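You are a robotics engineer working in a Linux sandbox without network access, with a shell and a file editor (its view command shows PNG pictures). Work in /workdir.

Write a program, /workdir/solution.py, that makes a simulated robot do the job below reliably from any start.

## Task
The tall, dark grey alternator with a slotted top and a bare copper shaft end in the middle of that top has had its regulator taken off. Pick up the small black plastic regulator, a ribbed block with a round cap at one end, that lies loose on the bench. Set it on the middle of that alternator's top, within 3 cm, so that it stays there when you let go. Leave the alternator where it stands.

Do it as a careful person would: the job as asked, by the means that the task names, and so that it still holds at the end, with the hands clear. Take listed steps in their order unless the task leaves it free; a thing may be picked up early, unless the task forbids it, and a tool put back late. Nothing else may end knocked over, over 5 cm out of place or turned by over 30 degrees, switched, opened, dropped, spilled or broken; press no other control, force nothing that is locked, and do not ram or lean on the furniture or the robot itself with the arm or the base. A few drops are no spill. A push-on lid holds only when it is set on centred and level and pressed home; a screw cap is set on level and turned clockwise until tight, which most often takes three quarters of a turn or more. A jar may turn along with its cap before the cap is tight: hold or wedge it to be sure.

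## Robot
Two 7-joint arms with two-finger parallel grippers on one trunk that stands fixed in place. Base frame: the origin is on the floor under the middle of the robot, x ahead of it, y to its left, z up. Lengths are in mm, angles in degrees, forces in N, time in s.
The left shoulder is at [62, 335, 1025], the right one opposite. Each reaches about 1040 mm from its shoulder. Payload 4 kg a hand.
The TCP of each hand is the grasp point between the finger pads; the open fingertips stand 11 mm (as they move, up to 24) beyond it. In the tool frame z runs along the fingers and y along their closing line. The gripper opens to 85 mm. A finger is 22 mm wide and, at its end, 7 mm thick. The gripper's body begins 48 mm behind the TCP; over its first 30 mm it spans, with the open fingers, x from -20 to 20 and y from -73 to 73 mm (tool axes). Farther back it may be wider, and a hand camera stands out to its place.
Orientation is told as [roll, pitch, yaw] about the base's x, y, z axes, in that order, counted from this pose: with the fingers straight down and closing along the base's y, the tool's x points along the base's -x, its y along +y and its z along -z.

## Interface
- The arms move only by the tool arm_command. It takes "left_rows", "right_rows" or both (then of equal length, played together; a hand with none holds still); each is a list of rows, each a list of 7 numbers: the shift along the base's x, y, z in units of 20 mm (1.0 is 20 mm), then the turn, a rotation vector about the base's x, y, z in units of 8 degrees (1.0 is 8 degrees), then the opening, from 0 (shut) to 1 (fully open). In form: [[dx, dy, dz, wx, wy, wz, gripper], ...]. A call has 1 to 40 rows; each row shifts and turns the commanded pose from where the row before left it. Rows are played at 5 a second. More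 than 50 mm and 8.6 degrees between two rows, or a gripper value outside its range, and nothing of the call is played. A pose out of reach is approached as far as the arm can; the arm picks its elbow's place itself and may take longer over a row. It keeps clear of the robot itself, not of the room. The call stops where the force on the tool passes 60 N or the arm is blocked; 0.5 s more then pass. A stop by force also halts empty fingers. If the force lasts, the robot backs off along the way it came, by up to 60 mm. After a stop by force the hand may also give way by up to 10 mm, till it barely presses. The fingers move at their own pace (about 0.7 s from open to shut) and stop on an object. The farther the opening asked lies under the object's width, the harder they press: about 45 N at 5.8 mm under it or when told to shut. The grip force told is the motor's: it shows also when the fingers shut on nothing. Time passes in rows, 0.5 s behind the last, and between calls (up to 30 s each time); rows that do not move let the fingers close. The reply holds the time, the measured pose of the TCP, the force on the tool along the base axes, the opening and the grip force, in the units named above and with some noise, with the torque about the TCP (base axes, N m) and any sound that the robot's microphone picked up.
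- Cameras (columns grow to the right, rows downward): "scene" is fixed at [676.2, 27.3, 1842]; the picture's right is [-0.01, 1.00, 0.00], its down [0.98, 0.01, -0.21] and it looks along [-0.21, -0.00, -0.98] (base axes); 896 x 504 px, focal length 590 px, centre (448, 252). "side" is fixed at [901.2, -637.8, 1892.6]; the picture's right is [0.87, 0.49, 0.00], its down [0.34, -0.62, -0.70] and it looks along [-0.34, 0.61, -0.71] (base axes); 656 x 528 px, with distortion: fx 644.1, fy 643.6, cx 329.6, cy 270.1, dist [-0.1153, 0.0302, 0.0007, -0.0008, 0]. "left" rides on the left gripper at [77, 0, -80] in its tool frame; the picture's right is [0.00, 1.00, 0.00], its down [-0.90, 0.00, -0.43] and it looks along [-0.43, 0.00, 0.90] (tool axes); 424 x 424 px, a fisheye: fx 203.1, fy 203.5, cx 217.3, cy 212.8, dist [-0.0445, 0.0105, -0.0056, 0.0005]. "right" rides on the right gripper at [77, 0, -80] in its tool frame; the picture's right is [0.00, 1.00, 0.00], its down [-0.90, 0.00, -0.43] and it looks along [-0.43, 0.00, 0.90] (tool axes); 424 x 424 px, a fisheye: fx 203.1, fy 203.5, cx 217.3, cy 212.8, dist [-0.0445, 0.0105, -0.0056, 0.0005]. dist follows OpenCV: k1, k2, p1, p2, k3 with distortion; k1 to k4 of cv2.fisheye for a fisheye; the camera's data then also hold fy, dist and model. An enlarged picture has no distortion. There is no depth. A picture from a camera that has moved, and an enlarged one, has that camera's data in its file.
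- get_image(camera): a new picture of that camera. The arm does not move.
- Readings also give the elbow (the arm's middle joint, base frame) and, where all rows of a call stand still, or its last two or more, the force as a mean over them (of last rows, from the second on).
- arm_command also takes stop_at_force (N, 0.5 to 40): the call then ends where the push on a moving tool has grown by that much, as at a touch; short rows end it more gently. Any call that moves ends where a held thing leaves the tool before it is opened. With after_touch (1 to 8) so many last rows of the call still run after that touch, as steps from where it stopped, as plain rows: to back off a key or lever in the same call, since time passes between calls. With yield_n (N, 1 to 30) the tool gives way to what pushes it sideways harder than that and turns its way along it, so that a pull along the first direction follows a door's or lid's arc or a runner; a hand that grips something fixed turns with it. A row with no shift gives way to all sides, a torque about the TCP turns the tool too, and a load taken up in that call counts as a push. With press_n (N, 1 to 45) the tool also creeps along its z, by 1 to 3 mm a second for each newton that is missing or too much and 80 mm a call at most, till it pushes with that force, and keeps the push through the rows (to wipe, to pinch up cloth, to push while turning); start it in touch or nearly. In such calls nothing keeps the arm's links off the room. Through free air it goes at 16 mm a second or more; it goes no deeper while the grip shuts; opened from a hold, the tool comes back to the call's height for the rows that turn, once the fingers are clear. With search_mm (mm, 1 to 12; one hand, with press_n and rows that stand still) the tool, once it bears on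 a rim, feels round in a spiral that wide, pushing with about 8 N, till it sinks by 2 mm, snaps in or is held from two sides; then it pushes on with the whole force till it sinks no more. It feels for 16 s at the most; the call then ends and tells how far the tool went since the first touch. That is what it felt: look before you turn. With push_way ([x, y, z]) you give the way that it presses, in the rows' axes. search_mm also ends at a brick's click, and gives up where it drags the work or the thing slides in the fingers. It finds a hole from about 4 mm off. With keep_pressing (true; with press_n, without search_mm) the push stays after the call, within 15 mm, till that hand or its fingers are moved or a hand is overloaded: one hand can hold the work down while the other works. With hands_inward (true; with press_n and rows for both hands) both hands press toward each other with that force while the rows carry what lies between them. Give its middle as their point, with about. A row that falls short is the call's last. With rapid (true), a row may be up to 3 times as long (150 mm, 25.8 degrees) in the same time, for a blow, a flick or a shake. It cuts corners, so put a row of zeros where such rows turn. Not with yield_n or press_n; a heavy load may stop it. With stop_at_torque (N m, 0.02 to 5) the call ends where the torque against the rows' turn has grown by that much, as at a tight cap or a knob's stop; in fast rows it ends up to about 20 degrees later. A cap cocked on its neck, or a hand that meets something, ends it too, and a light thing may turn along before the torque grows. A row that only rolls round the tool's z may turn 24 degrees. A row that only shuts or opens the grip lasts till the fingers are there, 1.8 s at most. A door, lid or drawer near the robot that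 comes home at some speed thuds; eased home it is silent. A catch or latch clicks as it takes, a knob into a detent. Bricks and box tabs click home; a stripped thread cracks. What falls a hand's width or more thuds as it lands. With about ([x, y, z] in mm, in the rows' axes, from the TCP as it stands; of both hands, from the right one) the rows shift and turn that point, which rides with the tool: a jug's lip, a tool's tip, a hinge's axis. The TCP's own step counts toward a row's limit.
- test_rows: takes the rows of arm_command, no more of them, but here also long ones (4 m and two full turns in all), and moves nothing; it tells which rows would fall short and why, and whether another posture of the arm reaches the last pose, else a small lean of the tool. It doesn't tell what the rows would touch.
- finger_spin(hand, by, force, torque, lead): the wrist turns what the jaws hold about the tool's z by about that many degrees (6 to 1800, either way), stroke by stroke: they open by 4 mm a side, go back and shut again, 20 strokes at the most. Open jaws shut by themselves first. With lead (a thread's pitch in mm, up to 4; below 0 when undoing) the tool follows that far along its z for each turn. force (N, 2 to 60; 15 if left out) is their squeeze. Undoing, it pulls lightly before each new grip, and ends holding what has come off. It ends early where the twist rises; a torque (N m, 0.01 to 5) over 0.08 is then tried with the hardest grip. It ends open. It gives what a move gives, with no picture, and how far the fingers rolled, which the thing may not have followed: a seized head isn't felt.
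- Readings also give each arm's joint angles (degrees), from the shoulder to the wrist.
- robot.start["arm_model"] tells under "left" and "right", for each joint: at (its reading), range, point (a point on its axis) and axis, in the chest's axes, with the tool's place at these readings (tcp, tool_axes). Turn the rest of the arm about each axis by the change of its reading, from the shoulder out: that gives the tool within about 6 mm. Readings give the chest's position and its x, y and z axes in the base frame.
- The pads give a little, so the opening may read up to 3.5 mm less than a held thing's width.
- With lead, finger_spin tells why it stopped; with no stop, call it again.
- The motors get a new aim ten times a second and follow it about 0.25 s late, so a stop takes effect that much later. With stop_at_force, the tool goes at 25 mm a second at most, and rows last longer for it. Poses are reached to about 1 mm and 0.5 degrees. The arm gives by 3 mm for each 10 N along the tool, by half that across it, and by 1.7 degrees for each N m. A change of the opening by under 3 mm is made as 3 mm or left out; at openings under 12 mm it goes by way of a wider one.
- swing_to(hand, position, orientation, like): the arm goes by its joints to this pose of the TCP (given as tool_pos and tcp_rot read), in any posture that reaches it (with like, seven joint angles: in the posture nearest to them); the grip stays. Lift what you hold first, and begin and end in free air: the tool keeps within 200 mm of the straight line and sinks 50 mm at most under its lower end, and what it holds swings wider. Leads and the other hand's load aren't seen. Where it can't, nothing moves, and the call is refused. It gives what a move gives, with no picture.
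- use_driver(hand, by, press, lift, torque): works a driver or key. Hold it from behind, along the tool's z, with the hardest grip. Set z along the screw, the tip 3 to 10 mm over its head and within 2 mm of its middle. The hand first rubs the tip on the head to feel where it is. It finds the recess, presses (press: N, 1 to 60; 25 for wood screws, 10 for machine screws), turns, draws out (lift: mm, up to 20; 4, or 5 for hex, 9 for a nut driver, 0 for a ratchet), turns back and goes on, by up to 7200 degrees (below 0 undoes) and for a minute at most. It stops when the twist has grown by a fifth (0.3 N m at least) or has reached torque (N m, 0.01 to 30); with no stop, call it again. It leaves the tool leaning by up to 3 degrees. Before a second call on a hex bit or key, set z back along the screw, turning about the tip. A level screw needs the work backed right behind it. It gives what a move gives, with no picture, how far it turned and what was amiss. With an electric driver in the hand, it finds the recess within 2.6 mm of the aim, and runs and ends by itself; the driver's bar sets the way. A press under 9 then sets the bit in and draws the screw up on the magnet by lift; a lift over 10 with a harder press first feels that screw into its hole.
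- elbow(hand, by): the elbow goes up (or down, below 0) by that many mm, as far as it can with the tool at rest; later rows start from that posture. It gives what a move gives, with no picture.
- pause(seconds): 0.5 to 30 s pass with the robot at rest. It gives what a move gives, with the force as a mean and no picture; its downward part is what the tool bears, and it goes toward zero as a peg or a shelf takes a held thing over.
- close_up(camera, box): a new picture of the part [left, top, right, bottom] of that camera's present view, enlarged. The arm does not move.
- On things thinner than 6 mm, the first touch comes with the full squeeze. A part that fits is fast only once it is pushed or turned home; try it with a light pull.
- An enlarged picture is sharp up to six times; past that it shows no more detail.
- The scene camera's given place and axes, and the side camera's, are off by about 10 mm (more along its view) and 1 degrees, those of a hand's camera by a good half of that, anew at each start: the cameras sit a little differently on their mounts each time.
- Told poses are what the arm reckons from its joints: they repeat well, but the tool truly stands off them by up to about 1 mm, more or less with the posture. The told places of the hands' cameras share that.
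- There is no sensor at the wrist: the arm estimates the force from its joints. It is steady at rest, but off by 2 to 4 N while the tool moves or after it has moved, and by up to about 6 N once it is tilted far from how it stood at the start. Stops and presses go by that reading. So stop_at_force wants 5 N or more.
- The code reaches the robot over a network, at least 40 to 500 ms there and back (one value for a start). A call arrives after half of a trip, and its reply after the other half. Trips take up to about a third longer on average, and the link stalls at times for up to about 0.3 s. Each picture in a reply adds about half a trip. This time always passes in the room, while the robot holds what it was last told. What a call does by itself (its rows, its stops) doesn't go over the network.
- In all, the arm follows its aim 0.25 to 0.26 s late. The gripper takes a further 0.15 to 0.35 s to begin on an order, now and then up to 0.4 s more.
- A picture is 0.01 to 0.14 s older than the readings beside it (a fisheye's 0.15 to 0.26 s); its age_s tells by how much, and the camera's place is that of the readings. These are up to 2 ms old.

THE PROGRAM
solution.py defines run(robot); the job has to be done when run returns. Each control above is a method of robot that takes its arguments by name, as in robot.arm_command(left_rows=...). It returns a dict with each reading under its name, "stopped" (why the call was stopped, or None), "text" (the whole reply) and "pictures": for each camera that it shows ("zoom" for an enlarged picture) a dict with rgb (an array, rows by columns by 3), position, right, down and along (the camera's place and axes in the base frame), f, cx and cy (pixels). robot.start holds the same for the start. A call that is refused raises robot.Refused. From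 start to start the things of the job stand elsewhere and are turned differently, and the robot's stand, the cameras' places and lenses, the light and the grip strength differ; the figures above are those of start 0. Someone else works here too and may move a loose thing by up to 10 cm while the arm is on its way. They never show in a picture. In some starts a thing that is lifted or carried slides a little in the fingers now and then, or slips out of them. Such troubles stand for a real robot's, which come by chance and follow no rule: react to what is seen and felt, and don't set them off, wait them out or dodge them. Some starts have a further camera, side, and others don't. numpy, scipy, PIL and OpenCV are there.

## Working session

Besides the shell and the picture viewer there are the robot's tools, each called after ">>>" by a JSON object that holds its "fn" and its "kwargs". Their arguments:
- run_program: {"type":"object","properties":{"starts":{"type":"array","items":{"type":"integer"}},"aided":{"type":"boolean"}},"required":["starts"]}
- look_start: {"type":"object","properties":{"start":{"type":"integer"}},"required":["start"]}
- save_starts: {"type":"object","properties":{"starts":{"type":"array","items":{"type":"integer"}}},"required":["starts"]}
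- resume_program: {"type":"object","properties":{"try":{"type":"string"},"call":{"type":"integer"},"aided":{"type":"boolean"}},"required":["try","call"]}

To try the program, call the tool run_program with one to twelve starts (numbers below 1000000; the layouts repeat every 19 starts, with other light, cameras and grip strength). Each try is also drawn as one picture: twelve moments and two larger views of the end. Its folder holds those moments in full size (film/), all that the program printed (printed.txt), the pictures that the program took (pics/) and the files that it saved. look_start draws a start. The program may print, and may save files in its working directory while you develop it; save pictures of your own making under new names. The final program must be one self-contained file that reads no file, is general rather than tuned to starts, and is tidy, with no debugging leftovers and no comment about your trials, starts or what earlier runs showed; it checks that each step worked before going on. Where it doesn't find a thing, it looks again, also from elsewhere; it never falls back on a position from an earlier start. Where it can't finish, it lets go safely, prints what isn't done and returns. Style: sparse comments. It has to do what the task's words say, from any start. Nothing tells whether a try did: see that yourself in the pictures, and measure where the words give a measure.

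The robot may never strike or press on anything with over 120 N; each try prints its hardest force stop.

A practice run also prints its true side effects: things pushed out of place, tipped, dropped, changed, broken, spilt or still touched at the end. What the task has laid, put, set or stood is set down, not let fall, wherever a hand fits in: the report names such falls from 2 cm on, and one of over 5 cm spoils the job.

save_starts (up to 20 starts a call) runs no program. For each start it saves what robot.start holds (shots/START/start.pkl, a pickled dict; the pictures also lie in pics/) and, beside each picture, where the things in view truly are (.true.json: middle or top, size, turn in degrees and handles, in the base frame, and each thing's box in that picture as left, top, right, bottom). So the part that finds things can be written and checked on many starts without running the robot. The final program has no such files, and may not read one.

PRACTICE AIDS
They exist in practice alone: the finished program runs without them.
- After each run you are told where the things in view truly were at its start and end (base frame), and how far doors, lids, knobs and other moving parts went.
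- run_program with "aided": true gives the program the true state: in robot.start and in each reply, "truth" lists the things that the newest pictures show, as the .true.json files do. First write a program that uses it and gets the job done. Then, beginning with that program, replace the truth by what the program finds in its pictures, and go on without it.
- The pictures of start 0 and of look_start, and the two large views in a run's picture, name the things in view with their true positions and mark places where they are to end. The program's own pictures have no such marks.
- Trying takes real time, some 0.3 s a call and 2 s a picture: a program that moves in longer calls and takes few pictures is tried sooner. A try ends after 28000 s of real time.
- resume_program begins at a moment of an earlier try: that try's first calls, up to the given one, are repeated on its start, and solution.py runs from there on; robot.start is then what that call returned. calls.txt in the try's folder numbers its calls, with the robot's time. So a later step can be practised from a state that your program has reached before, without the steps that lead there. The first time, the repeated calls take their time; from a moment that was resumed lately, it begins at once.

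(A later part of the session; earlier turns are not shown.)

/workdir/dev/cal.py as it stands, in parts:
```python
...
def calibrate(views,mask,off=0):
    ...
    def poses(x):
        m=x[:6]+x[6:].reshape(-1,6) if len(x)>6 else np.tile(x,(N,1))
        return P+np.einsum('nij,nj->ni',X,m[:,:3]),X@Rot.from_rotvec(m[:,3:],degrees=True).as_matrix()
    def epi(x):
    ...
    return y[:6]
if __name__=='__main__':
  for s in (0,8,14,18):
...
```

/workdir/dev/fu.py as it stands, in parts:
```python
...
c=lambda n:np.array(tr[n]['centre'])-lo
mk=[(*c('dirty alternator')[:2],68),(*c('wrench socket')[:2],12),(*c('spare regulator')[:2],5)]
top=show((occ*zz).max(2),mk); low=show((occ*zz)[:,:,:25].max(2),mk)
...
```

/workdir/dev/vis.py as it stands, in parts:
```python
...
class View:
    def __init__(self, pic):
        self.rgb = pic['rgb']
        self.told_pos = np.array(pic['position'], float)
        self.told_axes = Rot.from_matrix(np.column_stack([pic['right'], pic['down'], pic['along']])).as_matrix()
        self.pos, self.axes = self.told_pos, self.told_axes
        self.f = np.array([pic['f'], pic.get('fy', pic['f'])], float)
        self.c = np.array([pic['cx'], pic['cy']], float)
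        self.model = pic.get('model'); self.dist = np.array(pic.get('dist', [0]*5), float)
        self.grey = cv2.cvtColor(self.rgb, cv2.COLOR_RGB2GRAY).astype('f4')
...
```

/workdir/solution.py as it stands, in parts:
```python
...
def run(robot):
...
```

```bash
mkdir -p /workdir/dev/src; cd /workdir; cat > dev/src/1_geometry.py <<'EOF'
"""Sets the loose regulator on the middle of the dark alternator's top.

The hand camera surveys the bench. Its pictures give its own true mounting, a map of
the free space and the places of both parts. Lengths are in mm, angles in degrees.
"""
import itertools

import cv2
import numpy as np
from scipy import ndimage
from scipy.optimize import least_squares
from scipy.spatial import ConvexHull, cKDTree
from scipy.spatial.transform import Rotation

rng = np.random.default_rng(0)
norm = np.linalg.norm
UP = np.array([0.0, 0.0, 1.0])


class Trouble(Exception):
    """A step did not work."""


# Geometry: a pose is a 4 x 4 matrix, or a stack of them.

def unit(v):
    return v / (norm(v, axis=-1, keepdims=True) + 1e-12)


def polar(radius, azimuth, z=0.0):
    a = np.radians(azimuth)
    return np.stack(np.broadcast_arrays(radius * np.cos(a), radius * np.sin(a), z), -1)


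def pose(position=(0, 0, 0), rotvec=(0, 0, 0)):
    position, rotvec = np.broadcast_arrays(np.asarray(position, float), np.asarray(rotvec, float))
    T = np.zeros(position.shape[:-1] + (4, 4))
    T[..., :3, :3] = Rotation.from_rotvec(rotvec.copy(), degrees=True).as_matrix()
    T[..., :3, 3] = position
    T[..., 3, 3] = 1
    return T


def turn(axis, angle):
    return pose(rotvec=np.multiply.outer(angle, np.eye(3)["xyz".index(axis)]))


def frame(position, x, y, z):
    T = pose(position)
    T[:3, :3] = Rotation.from_matrix(np.column_stack([x, y, z])).as_matrix()
    return T


def inv(T):
    return np.linalg.inv(T)


def apply(T, points):
    return points @ np.swapaxes(T[..., :3, :3], -1, -2) + T[..., None, :3, 3]


def shifted(T, by):
    return pose(by) @ T


def turn_between(A, B):
    return Rotation.from_matrix(B[..., :3, :3] @ np.swapaxes(A[..., :3, :3], -1, -2)).as_rotvec(degrees=True)


def between(A, B, share):
    """The poses that lie these shares of the way from A to B."""
    share = np.asarray(share, float)[..., None]
    T = pose(rotvec=share * turn_between(A, B)) @ A
    T[..., :3, 3] = A[:3, 3] + share * (B[:3, 3] - A[:3, 3])
    return T


def along(a, b, step):
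    n = max(1, round(norm(b - a) / step))
    return a + np.outer((np.arange(n) + 0.5) / n, b - a)


class Prism:
    """A convex outline, drawn out along an axis from lo to hi."""

    def __init__(self, outline, lo, hi, axis=2, shine=0):
        self.shine = shine
        low, high = (np.insert(np.array(outline, float), axis, h, axis=1) for h in (lo, hi))
        self.corners = np.vstack([low, high])
        self.edges = [*zip(low, high), *zip(low, np.roll(low, 1, 0)), *zip(high, np.roll(high, 1, 0))]
        self.planes = np.unique(ConvexHull(self.corners).equations.round(4), axis=0)

    def skin(self, step):
        lo, hi = self.corners.min(0), self.corners.max(0)
        axes = [np.linspace(a, b, int(np.ceil((b - a) / step)) + 1) for a, b in zip(lo, hi)]
        grid = np.stack(np.meshgrid(*axes), -1).reshape(-1, 3)
        depth = grid @ self.planes[:, :3].T + self.planes[:, 3]
        face, depth = depth.argmax(1), depth.max(1)
        faces = (grid - self.planes[face, :3] * depth[:, None])[(depth < 0.01) & (depth > -0.7 * step)]
        return thinned(np.vstack([self.corners, *(along(a, b, step) for a, b in self.edges), faces]), 0.8 * step)

    def hit(self, origin, rays):
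        """How far each ray goes till it meets the prism, and the normal there."""
        slope = rays @ self.planes[:, :3].T + 1e-12
        reach = -(self.planes[:, :3] @ origin + self.planes[:, 3]) / slope
        entry = np.where(slope < 0, reach, -np.inf)
        near, far = entry.max(1), np.where(slope > 0, reach, np.inf).min(1)
        return np.where((near < far) & (near > 0), near, np.inf), self.planes[entry.argmax(1), :3]


def thinned(points, step):
    return points[np.unique(np.round(points / step), axis=0, return_index=True)[1]]


def skin(prisms, step):
    return np.vstack([p.skin(step) for p in prisms])


def rect(a0, a1, b0, b1):
    return [(a0, b0), (a1, b0), (a1, b1), (a0, b1)]


def disc(a, b, radius, sides=16):
    return polar(radius, np.arange(sides) * 360 / sides)[:, :2] + (a, b)


# The hand, in the tool's frame.

CAMERA = frame([77, 0, -80], [0, 1, 0], [-0.9, 0, -0.43], [-0.43, 0, 0.9])
OPEN = 85.0
WRIST = np.array([0.0, 0.0, -310.0])
HAND = [Prism(rect(-20, 20, -38, 38), -105, -47), Prism(disc(0, 0, 40, 12), -280, -100),
        Prism(disc(0, 0, 48, 12), -355, -270), Prism(rect(-53, -28, -18, 18), -119, -81),
        Prism(rect(60, 98, -17, 17), -116, -76), Prism(rect(30, 70, -17, 17), -145, -100),
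        Prism(rect(35, 81, -47, 47), -168, -143)]


def fingertip(width):
    """How far the fingertips stand beyond the TCP."""
    return np.sqrt(57.5 ** 2 - (width / 2 - 5.7) ** 2) - 33


def fingers(width):
    h, t = width / 2, fingertip(width)
    links = (([(h, t), (h + 8, t), (h + 9, t - 38), (h, t - 38)], 11),
             ([(h, t - 34), (h + 12, t - 32), (h + 31, t - 46), (h + 31, t - 56), (h, t - 50)], 14),
             ([(h + 31, t - 48), (69, -72), (69, -92), (10, -84), (h, t - 46)], 20))
    return [Prism(np.multiply(outline, (side, 1)), -x, x, axis=0) for outline, x in links for side in (1, -1)]


def leaning(azimuth, lean, spin):
    """The tool with its wrist leant toward the azimuth. At spin 0 the camera is on the low side."""
    return turn("z", azimuth) @ turn("y", lean) @ turn("x", 180) @ turn("z", spin)

EOF
cat > dev/src/2_pictures.py <<'EOF'

# Pictures

def sample(image, uv, outside=0.0):
    flat = np.ascontiguousarray(uv, "f4").reshape(-1, 2)
    rows = np.pad(flat, ((0, -len(flat) % 1024), (0, 0))).reshape(-1, 1024, 2)
    values = cv2.remap(image, rows, None, cv2.INTER_LINEAR, borderValue=(outside,) * 4)
    return values.reshape((-1,) + image.shape[2:])[:len(flat)].reshape(uv.shape[:-1] + image.shape[2:])


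def blurred(image, sigma):
    return cv2.GaussianBlur(image, (0, 0), sigma)


class View:
    """A picture of the hand's camera, whole or enlarged."""

    def __init__(self, picture, width):
        self.rgb = np.asarray(picture["rgb"], "f4")
        self.grey = self.rgb.mean(2)
        self.log = np.log(self.grey + 20)
        self.focal = np.array([picture["f"], picture.get("fy", picture["f"])])
        self.centre = np.array([picture["cx"], picture["cy"]])
        self.bend = picture["dist"] if picture.get("model") == "fisheye" else None
        self.told = frame(*(picture[k] for k in ("position", "right", "down", "along")))
        self.tool = self.told @ inv(CAMERA)
        self.width = width
        self.mount(np.eye(4))

    def mount(self, offset):
        """Puts the camera that far off its told place, and masks what the hand hides."""
        self.pose = self.told @ offset
        self.eye = self.pose[:3, 3]
        v, u = np.indices(self.grey.shape)
        self.rays = (self.bearings(np.dstack([u, v])) @ self.pose[:3, :3].T).astype("f4")
        free = np.ones(self.grey.shape, "u1")
        if self.bend is not None:
            free[np.hypot(u - u.mean(), v - v.mean()) > u.mean() - 8] = 0
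        for part in fingers(self.width) + HAND[:1]:
            points = apply(inv(self.pose) @ self.tool, part.skin(8))
            points = points[unit(points)[:, 2] > 0.3]
            if len(points) > 2:
                cv2.fillConvexPoly(free, cv2.convexHull(self.pixels(points).astype("i4")), 0)
        self.free = cv2.erode(free, np.ones((5, 5), "u1")).astype("f4")
        return self

    def stretch(self, angle):
        return 1 + angle ** 2 * np.polyval(self.bend[::-1], angle ** 2)

    def pixels(self, points):
        xy, z = points[..., :2], points[..., 2:]
        if self.bend is None:
            return xy / np.maximum(z, 1.0) * self.focal + self.centre
        r = np.hypot(xy[..., :1], xy[..., 1:]) + 1e-9
        angle = np.minimum(np.arctan2(r, z), 1.3)
        return xy * (angle * self.stretch(angle) / r) * self.focal + self.centre

    def project(self, points):
        return self.pixels((points - self.eye) @ self.pose[:3, :3])

    def bearings(self, uv):
        xy = (uv - self.centre) / self.focal
        if self.bend is None:
            return unit(np.insert(xy, 2, 1.0, axis=-1))
        angle = r = norm(xy, axis=-1, keepdims=True)
        for _ in range(5):
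            angle = r / self.stretch(np.minimum(angle, 1.3))
        return np.concatenate([unit(xy) * np.sin(angle), np.cos(angle)], -1)

    def at(self, image, points, outside=0.0):
        return sample(image, self.project(points), outside)

    def scale(self, point):
        """Pixels to the mm there."""
        return self.focal[0] / norm(point - self.eye)


def features(view):
    image = cv2.resize((255 * (view.grey / 255) ** 0.7).astype("u1"), None, fx=2, fy=2, interpolation=cv2.INTER_CUBIC)
    mask = cv2.resize(cv2.erode(view.free, np.ones((9, 9))), None, fx=2, fy=2).astype("u1")
    points, marks = cv2.SIFT_create(3000, contrastThreshold=0.015, enable_precise_upscale=True).detectAndCompute(image, mask)
    if len(points) < 2:
        return np.zeros((2, 3)), np.zeros((2, 128))
    return view.bearings(np.array([p.pt for p in points]) / 2 - 0.25), np.sqrt(marks / marks.sum(1, keepdims=True))


def matches(views):
    """Features seen twice: the two views' numbers and the two bearings."""
    found, pairs = [features(v) for v in views], []
    for i, j in itertools.combinations(range(len(views)), 2):
        unlike = 1 - found[i][1] @ found[j][1].T
        best, two = unlike.argmin(1), np.partition(unlike, 1, axis=1)
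        good = (unlike.argmin(0)[best] == np.arange(len(best))) & (two[:, 0] < 0.6 * two[:, 1])
        a, b = found[i][0][good], found[j][0][best[good]]
        ray_a, ray_b = a @ views[i].told[:3, :3].T, b @ views[j].told[:3, :3].T
        off_plane = (unit(np.cross(views[j].eye - views[i].eye, ray_a)) * ray_b).sum(1)
        good = (np.abs(off_plane) < 0.06) & ((ray_a * ray_b).sum(1) < 0.998)
        pairs.append((np.full(good.sum(), i), np.full(good.sum(), j), a[good], b[good]))
    return [np.concatenate(column) for column in zip(*pairs)]


def calibrate(views):
    """Finds the camera's offset on its mount, at which matched rays meet. Returns it and those points."""
    first, second, a, b = matches(views)
    if len(a) < 200:
        raise Trouble("the pictures have too little in common")
    told = np.array([v.told for v in views])

    def offsets(x):
        own = x[:6] + (x[6:].reshape(-1, 6) if len(x) > 6 else 0)
        return pose(own[..., :3], own[..., 3:])

    def rays(x):
        T = told @ offsets(x)
        return (T[first, :3, 3], np.einsum("nij,nj->ni", T[first, :3, :3], a),
                T[second, :3, 3], np.einsum("nij,nj->ni", T[second, :3, :3], b))

    def miss(x):
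        p, u, q, v = rays(x)
        m, n = np.cross(q - p, u), np.cross(q - p, v)
        return views[0].focal[0] * (m * v).sum(1) / np.sqrt((m * m + n * n).sum(1))

    def weighed(x):
        e = miss(x) / 0.3
        return np.r_[np.sign(e) * np.sqrt(np.log1p(e * e)), x / spread]

    x = np.zeros(6)
    for scale in (2.0, 0.5):
        x = least_squares(lambda y: np.r_[miss(y), y / np.repeat([20, 2], 3)], x, loss="cauchy", f_scale=scale).x
    good = np.abs(miss(x)) < 1
    first, second, a, b = first[good], second[good], a[good], b[good]
    spread = np.r_[np.repeat([6, 0.7], 3), np.tile(np.repeat([0.4, 0.06], 3), len(views))]
    x = least_squares(weighed, np.r_[x, np.zeros(6 * len(views))], ftol=1e-4).x
    for view, offset in zip(views, offsets(x)):
        view.mount(offset)
    p, u, q, v = rays(x)
    n = np.cross(u, v)
    points = p + u * ((np.cross(q - p, v) * n).sum(1) / (n * n).sum(1))[:, None]
    return offsets(x[:6]), points[norm(n, axis=1) > 0.2]

EOF
cat > dev/build.py <<'EOF'
import glob,sys
out=sys.argv[1] if len(sys.argv)>1 else '/workdir/dev/sol.py'
open(out,'w').write(''.join(open(f).read() for f in sorted(glob.glob('/workdir/dev/src/*.py'))).rstrip()+'\n')
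EOF
cat > dev/data.py <<'EOF'
import pickle,sys,time,os
sys.path.insert(0,'/workdir/dev')
import subprocess; subprocess.run([sys.executable,'/workdir/dev/build.py'])
from sol import *
np.set_printoptions(precision=2,suppress=True,linewidth=170)
def load(key):
    if key.startswith('o'):
        o=pickle.load(open(f'/workdir/runs/008_start{key[1:]}/survey.pkl','rb'))
        d=dict(survey=[dict(pic=v['raw'],truth=v['truth']) for v in o['views']],reg=[],alt=[],start=o['start'])
    else: d=pickle.load(open(f'/workdir/runs/010_start{key}/data.pkl','rb'))
    d['truth']={t['name']:t for v in d['survey'] for t in v['truth']}
    return d
def calibrated(key):
    d=load(key); views=[View(v['pic'],85) for v in d['survey']]
    f=f'/workdir/dev/cal_{key}.pkl'
    if not os.path.exists(f):
        t=time.time(); m,pts=calibrate(views); print('cal',time.time()-t)
        pickle.dump((m,pts,[inv(v.told)@v.pose for v in views]),open(f,'wb'))
    m,pts,offs=pickle.load(open(f,'rb'))
    for v,o in zip(views,offs): v.mount(o)
    d.update(views=views,mount=m,points=pts)
    return d
KEYS=['0','1','7','o0','o8','o14','o18']
EOF
rm -f dev/views14.pkl dev/poses*.pkl
cat > /tmp/t.py <<'EOF'
import sys; sys.path.insert(0,'/workdir/dev')
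from data import *
for k in KEYS:
    d=calibrated(k); m=d['mount']; z=d['points'][:,2]
    h,e=np.histogram(z,np.arange(870,900,2.))
    print(k,m[:3,3],turn_between(np.eye(4),m),len(z),h, np.histogram(z,np.arange(800,1100,20.))[0])
EOF
python3 /tmp/t.py
```

```text
cal 5.686223745346069
0 [-0.5  -4.53 -8.67] [ 0.02 -0.17 -0.19] 4458 [ 14  17  27  49 140 508 584 225 133 113  92  84  69  55] [   0    5   10  259 1907  802  283  151   94  238  388   13   67  104]
cal 5.270688056945801
1 [-1.49  2.79  5.84] [-0.71  0.1   0.32] 3454 [  9  17  20  29  91 214 144 142 138 111  89  83  60  43] [   3    9    5  184 1064  785  200  108   99  368  392   29   57   73]
cal 4.778754949569702
7 [-2.32  5.41 -5.96] [-0.2  -0.05 -0.45] 2451 [ 5  8 15 19 57 94 68 90 67 53 53 58 68 43] [  3   6  10 123 641 552 179 130  96 239 299  34  34  63]
cal 5.808340311050415
o0 [-0.8  -4.84 -7.88] [ 0.01 -0.12 -0.26] 4340 [  4  10  29  53 116 474 684 228 122 114  86  77  57  54] [   2   11    4  235 1935  772  282  117   96  219  365   20   81   79]
cal 4.501804828643799
o8 [ 0.58  0.08 -0.2 ] [-0.11  0.21  0.22] 3266 [ 13  30  35  52 130 154 123 105 127  89 109  70  50  31] [  0   3   3 281 899 718 175 110 112 402 250  34 126  33]
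cal 4.697982311248779
o14 [7.15 7.56 5.11] [-0.38  1.08 -0.33] 2824 [  9  26  44  61 125 214 214 125 142 105 115  75  60  48] [   6   15   10  287 1144  550  127   66   57  197  196   30   23   38]
cal 4.8246660232543945
o18 [0.77 2.33 4.08] [0.33 0.04 0.37] 2608 [  9  21  25  43 133 118  67  79  56  59  39  45  30  25] [  0   1   6 246 540 540 159  87 100 408 313  24  72  49]
```

```bash
cd /workdir; cat > /tmp/t.py <<'EOF'
import sys; sys.path.insert(0,'/workdir/dev')
from data import *
ims=[]
for k in ('1','0'):
    d=calibrated(k)
    row=[]
    for i in (1,3,5):
        v=View(d['reg'][i]['pic'],85)
        row.append(cv2.resize((255*(v.rgb[...,::-1]/255)**0.6).astype('u1')[62:362,62:362],(600,600),interpolation=cv2.INTER_CUBIC))
    ims.append(np.hstack(row))
cv2.imwrite('pics/a.png',np.vstack(ims))
EOF
python3 /tmp/t.py
```

```text
(no output)
```

View /workdir/pics/a.png

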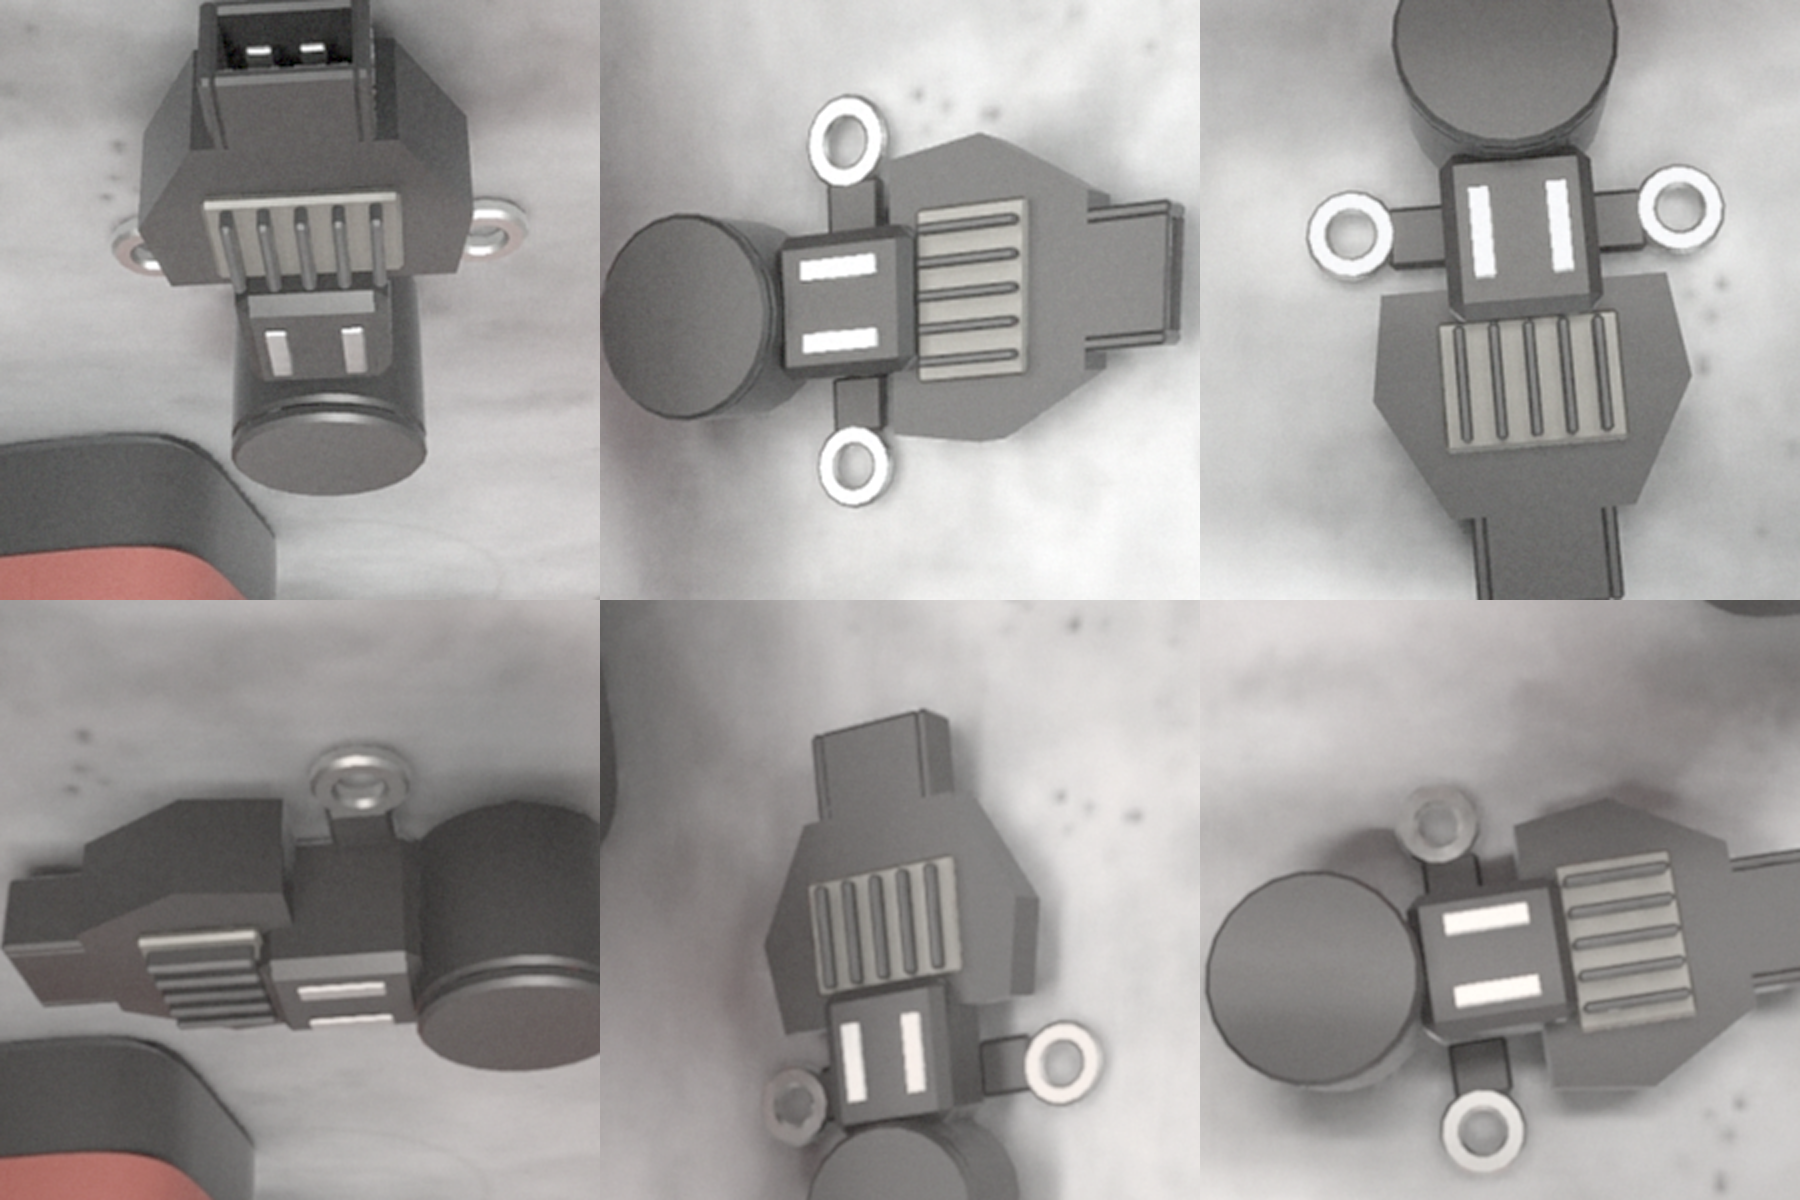

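```bash
cd /workdir; cat > /tmp/t.py <<'EOF'
import sys; sys.path.insert(0,'/workdir/dev')
from data import *
d=calibrated('1'); c=np.array(d['truth']['dirty alternator']['centre'])
vs=[View(v['pic'],85).mount(d['mount']) for v in d['alt']]
S=5.5; g=(np.arange(800)-400)/S
def ortho(v,z):
    P=np.stack(np.broadcast_arrays(c[0]+g[None,:],c[1]-g[:,None],z),-1)
    im=(255*(v.at(v.rgb,P)[...,::-1]/255)**0.7).astype('u1').copy()
    for t in range(-60,61,20):
        cv2.line(im,(int(400+t*S),0),(int(400+t*S),10),(0,255,0)); cv2.line(im,(0,int(400+t*S)),(10,int(400+t*S)),(0,255,0))
    cv2.drawMarker(im,(400,400),(0,255,0),0,10)
    return im
a=ortho(vs[1],1017.)
b=cv2.resize((255*(vs[4].rgb[...,::-1]/255)**0.7).astype('u1'),(800,800),interpolation=cv2.INTER_CUBIC)
cv2.imwrite('pics/a.png',np.hstack([a,b])); print(vs[1].eye-c)
EOF
python3 /tmp/t.py
```

```text
[  0.16   2.59 251.48]
```

View /workdir/pics/a.png

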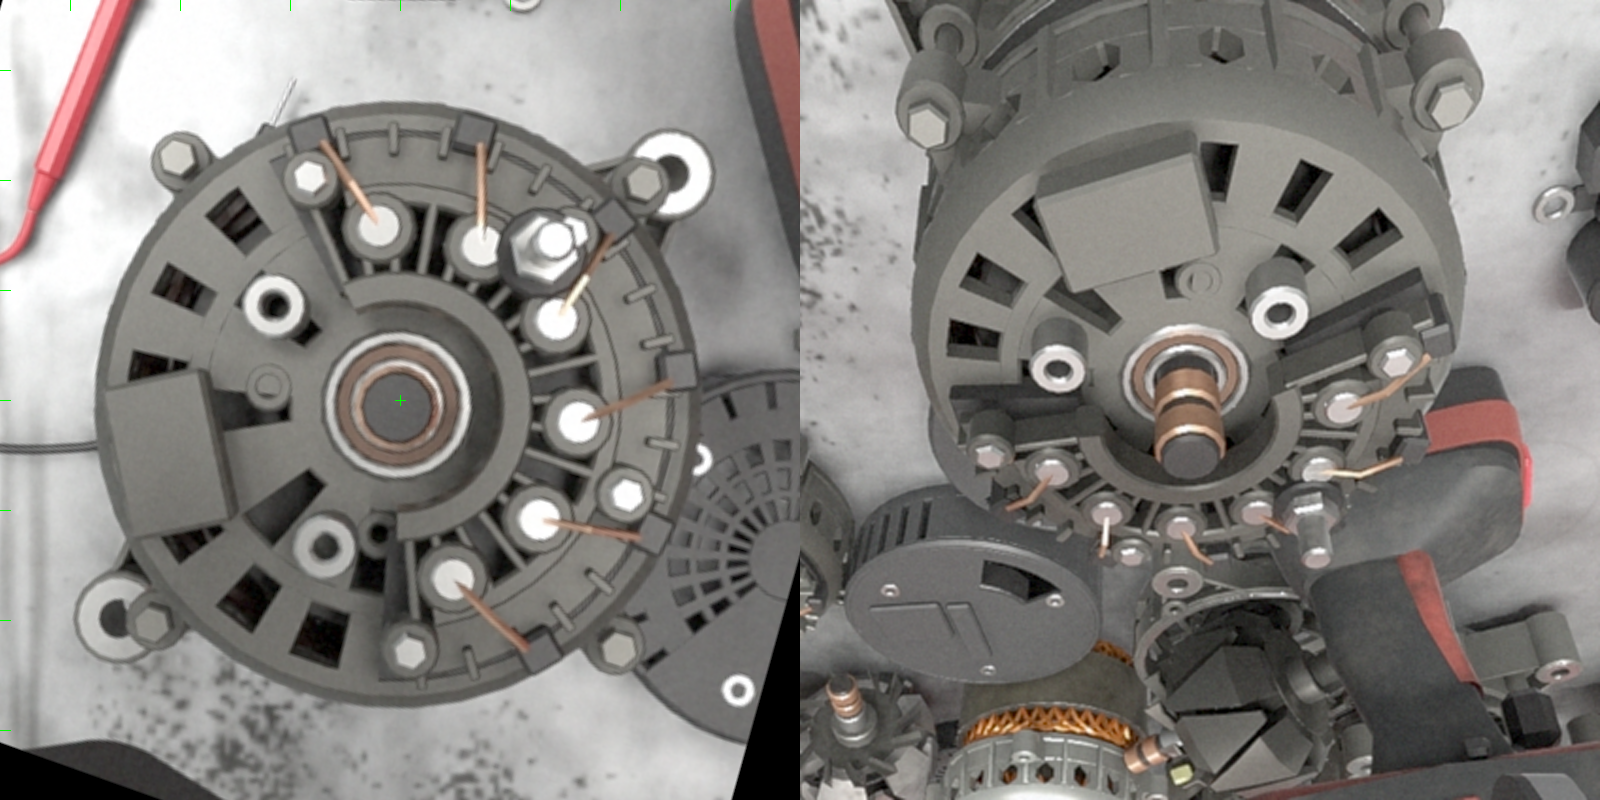

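```bash
cd /workdir; cat > dev/src/4_models.py <<'EOF'

# The two parts, and how their edges are fitted to pictures

class Model:
    """Prisms that are dark (shine 0), grey (1) or bright metal (2)."""

    def __init__(self, parts):
        self.parts = parts
        edges = [edge for part in parts for edge in part.edges]
        pieces = [along(a, b, 2.0) for a, b in edges]
        self.points = np.vstack(pieces)
        self.ways = np.repeat([unit(b - a) for a, b in edges], [len(p) for p in pieces], axis=0)

    def seen(self, eye, points):
        rays = unit(points - eye)
        depths, normals = zip(*(part.hit(eye, rays) for part in self.parts))
        first, each = np.argmin(depths, 0), np.arange(len(rays))
        depth = np.minimum(np.array(depths)[first, each], 1e4)
        shine = np.where(depth < 1e4, np.array([part.shine for part in self.parts])[first], 1.6)
        return depth, np.array(normals)[first, each], shine

    def edges(self, T, view):
        """Visible edge points, the way across each toward its brighter side, and how sure that is."""
        eye = apply(inv(T), view.eye[None])[0]
        across = unit(np.cross(self.points - eye, self.ways))
        (d0, n0, s0), (d1, n1, s1) = (self.seen(eye, self.points + k * across) for k in (-0.1, 0.1))
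        sure = np.abs(s1 - s0) > 0.5
        sharp = sure | (np.abs(d1 - d0) > 2) | ((n0 * n1).sum(1) < 0.8)
        keep = sharp & (np.abs(np.minimum(d0, d1) - norm(self.points - eye, axis=1)) < 1.5)
        keep &= view.at(view.free, apply(T, self.points)) > 0.9
        return self.points[keep], (across * np.where(s1 < s0, -1, 1)[:, None])[keep], sure[keep]

    def contrast(self, T, tries, view, reach):
        """How well the picture's light and dark agree, that far either side of the edges, for poses near T."""
        points, across, sure = self.edges(T, view)
        if sure.sum() < 30:
            return np.zeros(tries.shape[:-2])
        pixel = 1 / view.scale(T[:3, 3])
        reach = max(reach, pixel)
        image = blurred(view.log, 0.4 * reach / pixel)
        dark, light = (view.at(image, apply(tries, (points + k * across)[sure]), np.nan) for k in (-reach, reach))
        return np.nan_to_num(np.tanh((light - dark) / 0.3)).mean(-1)

    def score(self, T, views):
        return float(np.mean([self.contrast(T, T, view, 1.0) for view in views]))

    def steps(self, T, view, coarse):
        """For each edge point: how a change of pose moves it, and the steps in brightness found across it."""
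        points, across, sure = self.edges(T, view)
        scale = view.scale(T[:3, 3])
        size = max(1 / scale, 0.3 * coarse)
        line = np.arange(-7, 7.1, 0.5) * size
        probes = apply(T, points[:, None] + line[:, None] * across[:, None])
        profile = view.at(blurred(view.log, 0.6 * size * scale), probes, np.nan) if len(points) else probes[..., 0]
        slope = np.nan_to_num(profile[:, 2:] - profile[:, :-2])
        slope = np.where(sure[:, None], np.maximum(slope, 0), 0.5 * np.abs(slope))
        a, b, c = slope[:, :-2], slope[:, 1:-1], slope[:, 2:]
        place = line[2:-2] + 0.25 * size * np.clip((c - a) / np.maximum(2 * b - a - c, 1e-6), -1, 1)
        strength = ((b > a) & (b >= c)) * b ** 2 / (b ** 2 + 0.05 ** 2) * np.where(sure, 1, 0.5)[:, None]
        moves = np.hstack([across, np.radians(np.cross(points, across))])
        return moves, place, strength, np.full(len(points), size)

    def fit(self, T, views, spread, stages=(3, 2, 1, 1)):
        """The pose near T that suits the pictures. Spread: how far T may be off, in its own axes."""
        gone, prior = np.zeros(6), np.diag(np.power(spread, -2.0))
        for coarse in stages:
            moves, place, strength, size = (np.concatenate(c) for c in zip(*(self.steps(T, v, coarse) for v in views)))
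            x = np.zeros(6)
            for slack in np.geomspace(3, 1, 8):
                pull = strength * np.exp(-0.5 * ((place - (moves @ x)[:, None]) / (slack * size[:, None])) ** 2)
                aim = (pull * place).sum(1) / (pull.sum(1) + 1e-9)
                weighed = moves.T * (pull.sum(1) / (pull.sum(1) + 0.3) / (4 * size) ** 2)
                x = np.linalg.solve(weighed @ moves + prior, weighed @ aim - prior @ gone)
            gone += x
            T = T @ pose(x[:3], x[3:])
        return T

EOF
cat > /tmp/mod.py <<'EOF'
import sys; sys.path.insert(0,'/workdir/dev')
from data import *
RP=dict(capy=29,capr=14.5,caph=28,bx=9.5,by0=-3.,by1=15.,bh=19.,bh2=21.,sx=5.3,sw=1.3,sy0=0.5,sy1=11.5,hx0=19.,hy0=-2.,hx1=21.3,hy1=-14.,hx2=13.,hy2=-31.,hh=14.,kx=12.,ky0=-20.5,ky1=-4.5,kh=16.,cx=10.,cy=-43.5,cz0=1.,cz1=13.,ay0=2.,ay1=10.,ah=3.,ex=24.3,ey=6.,er=6.,eh=3.,hr=3.2,rp=4.8,rh=18.,ry0=-19.5,rw=0.8)
def regulator(p):
    g=type('g',(),p)
    hexa=[(g.hx0,g.hy0),(g.hx1,g.hy1),(g.hx2,g.hy2),(-g.hx2,g.hy2),(-g.hx1,g.hy1),(-g.hx0,g.hy0)]
    return Model([Prism(disc(0,g.capy,g.capr,24),0,g.caph),Prism(hexa,0,g.hh),
      Prism([(-g.bx,0),(g.bx,0),(g.bx,g.bh),(g.bx-2,g.bh2),(2-g.bx,g.bh2),(-g.bx,g.bh)],g.by0,g.by1,axis=1),
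      Prism(rect(-g.cx,g.cx,g.cy,-30),g.cz0,g.cz1),Prism(rect(-19,19,g.ay0,g.ay1),0,g.ah),
      Prism(rect(-g.kx,g.kx,g.ky0,g.ky1),g.hh-1,g.kh,shine=1),
      *[Prism(rect(k*g.rp-g.rw,k*g.rp+g.rw,g.ry0,g.ky1),g.kh-1,g.rh) for k in range(-2,3)],
      *[Prism(rect(s*g.sx-g.sw,s*g.sx+g.sw,g.sy0,g.sy1),g.bh2-1,g.bh2+0.3,shine=2) for s in(-1,1)],
      *[Prism(disc(s*g.ex,g.ey,g.er,12),0,g.eh,shine=2) for s in(-1,1)]])
AP=dict(dr=32.8,dz=-9.,dd=3.6,d0=17.,d1=51.,d2=85.,br=45.,bz=-7.,bd=3.2,b0=100.,b1=-34.,pr=30.,pa=130.,pz=-16.,pd=5.4,ph=2.6,sr=6.5,sz=-2.,so=7.3,rr=13.,ri=11.3,rz=-25.,tr=37.,ta=35.,td=3.2,tz=9.,nr=6.5,nz=-2.,R=66.,Rz=-40.,R2=58.,top=-25.5)
def alternator(p):
    g=type('g',(),p)
    def pin(r,a,rad,z0,z1,shine,n=10): return Prism(disc(*polar(r,a)[:2],rad,n),z0,z1,shine=shine)
    return Model([pin(0,0,g.R,-120,g.Rz,0,32),pin(0,0,g.R2,-50,g.top,0,32),
      pin(0,0,g.sr,-3,0,0,12),pin(0,0,g.so,-20,g.sz,2,12),pin(0,0,g.rr,-30,g.rz,2,16),pin(0,0,g.ri,-30,g.rz+0.2,0,16),
      *[pin(g.dr,s*a,g.dd,g.dz-1,g.dz,2) for a in(g.d0,g.d1,g.d2) for s in(1,-1)],
      *[pin(g.br,a,g.bd,g.bz-1,g.bz,2) for a in(g.b0,-g.b0,g.b1)],
      *[pin(g.pr,s*g.pa,g.pd,g.pz-1,g.pz,2) for s in(1,-1)],*[pin(g.pr,s*g.pa,g.ph,g.pz-1,g.pz+.2,0) for s in(1,-1)],
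      pin(g.tr,g.ta,g.td,-3,g.tz,2),pin(g.tr,g.ta,g.nr,g.nz-4,g.nz,1)])
def truepose(t,kind):
    c=np.array(t['centre'],float)
    if kind=='reg': return pose(c-[0,0,14],[0,0,t['yaw']])
    return pose([c[0],c[1],1023],[0,0,t['yaw']+90])
def draw(model,T,v,size=600,half=None):
    k=size/v.grey.shape[1]; o=np.zeros(2)
    im=(255*(v.rgb[...,::-1]/255)**0.6).astype('u1')
    if half:
        h=half*v.scale(T[:3,3]); o=v.project(T[:3,3])-h; k=size/(2*h)
    im=cv2.warpAffine(im,np.array([[k,0,-o[0]*k],[0,k,-o[1]*k]]),(size,size),flags=cv2.INTER_CUBIC)
    p,a,s=model.edges(T,v)
    for (u,w),ss in zip((v.project(apply(T,p))-o)*k,s): cv2.circle(im,(int(u*8),int(w*8)),8,(0,255,0) if ss else (255,128,0),-1,shift=3)
    return im
if __name__=='__main__':
  R=regulator(RP);A=alternator(AP);rows=[]
  for k in ('0','1','7'):
    d=calibrated(k); row=[]
    for kind,M,name in(('reg',R,'spare regulator'),('alt',A,'dirty alternator')):
        vs=[View(v['pic'],85).mount(d['mount']) for v in d[kind]]
        T0=truepose(d['truth'][name],kind); t=time.time()
        T=M.fit(T0,vs,[5,5,5,1,1,5])
        print(k,kind,T[:3,3]-T0[:3,3],turn_between(T0,T),np.array([M.score(T,[v]) for v in vs]),time.time()-t)
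        row+=[draw(M,T,vs[i],450,55 if kind=='reg' else 72) for i in ((1,5) if kind=='reg' else (1,4))]
    rows.append(np.hstack(row))
  cv2.imwrite('pics/a.png',np.vstack(rows))
EOF
cp /tmp/mod.py dev/mod.py; python3 dev/mod.py
```

```text
0 reg [-2.97 -0.68  5.04] [ 0.15  0.53 -0.25] [0.59 0.47 0.15 0.45 0.34 0.4 ] 0.28341197967529297
0 alt [-1.74 -0.2   4.86] [-0.67 -1.41 -0.04] [0.42 0.54 0.51 0.43 0.36] 0.7039511203765869
1 reg [ 0.22 -0.23  1.27] [0.04 0.22 0.62] [ 0.81  0.78  0.73  0.65 -0.07 -0.03] 0.2833704948425293
1 alt [-0.4  -0.09  2.98] [ 0.04 -0.63  0.16] [0.3  0.53 0.5  0.44 0.34] 0.7052600383758545
7 reg [-1.04  2.16  3.71] [ 0.69 -0.36  0.16] [0.6  0.62 0.53 0.51 0.12 0.06] 0.283430814743042
7 alt [-0.91  1.3   3.05] [-0.13 -1.06 -0.02] [0.35 0.55 0.53 0.42 0.35] 0.712256669998169
```

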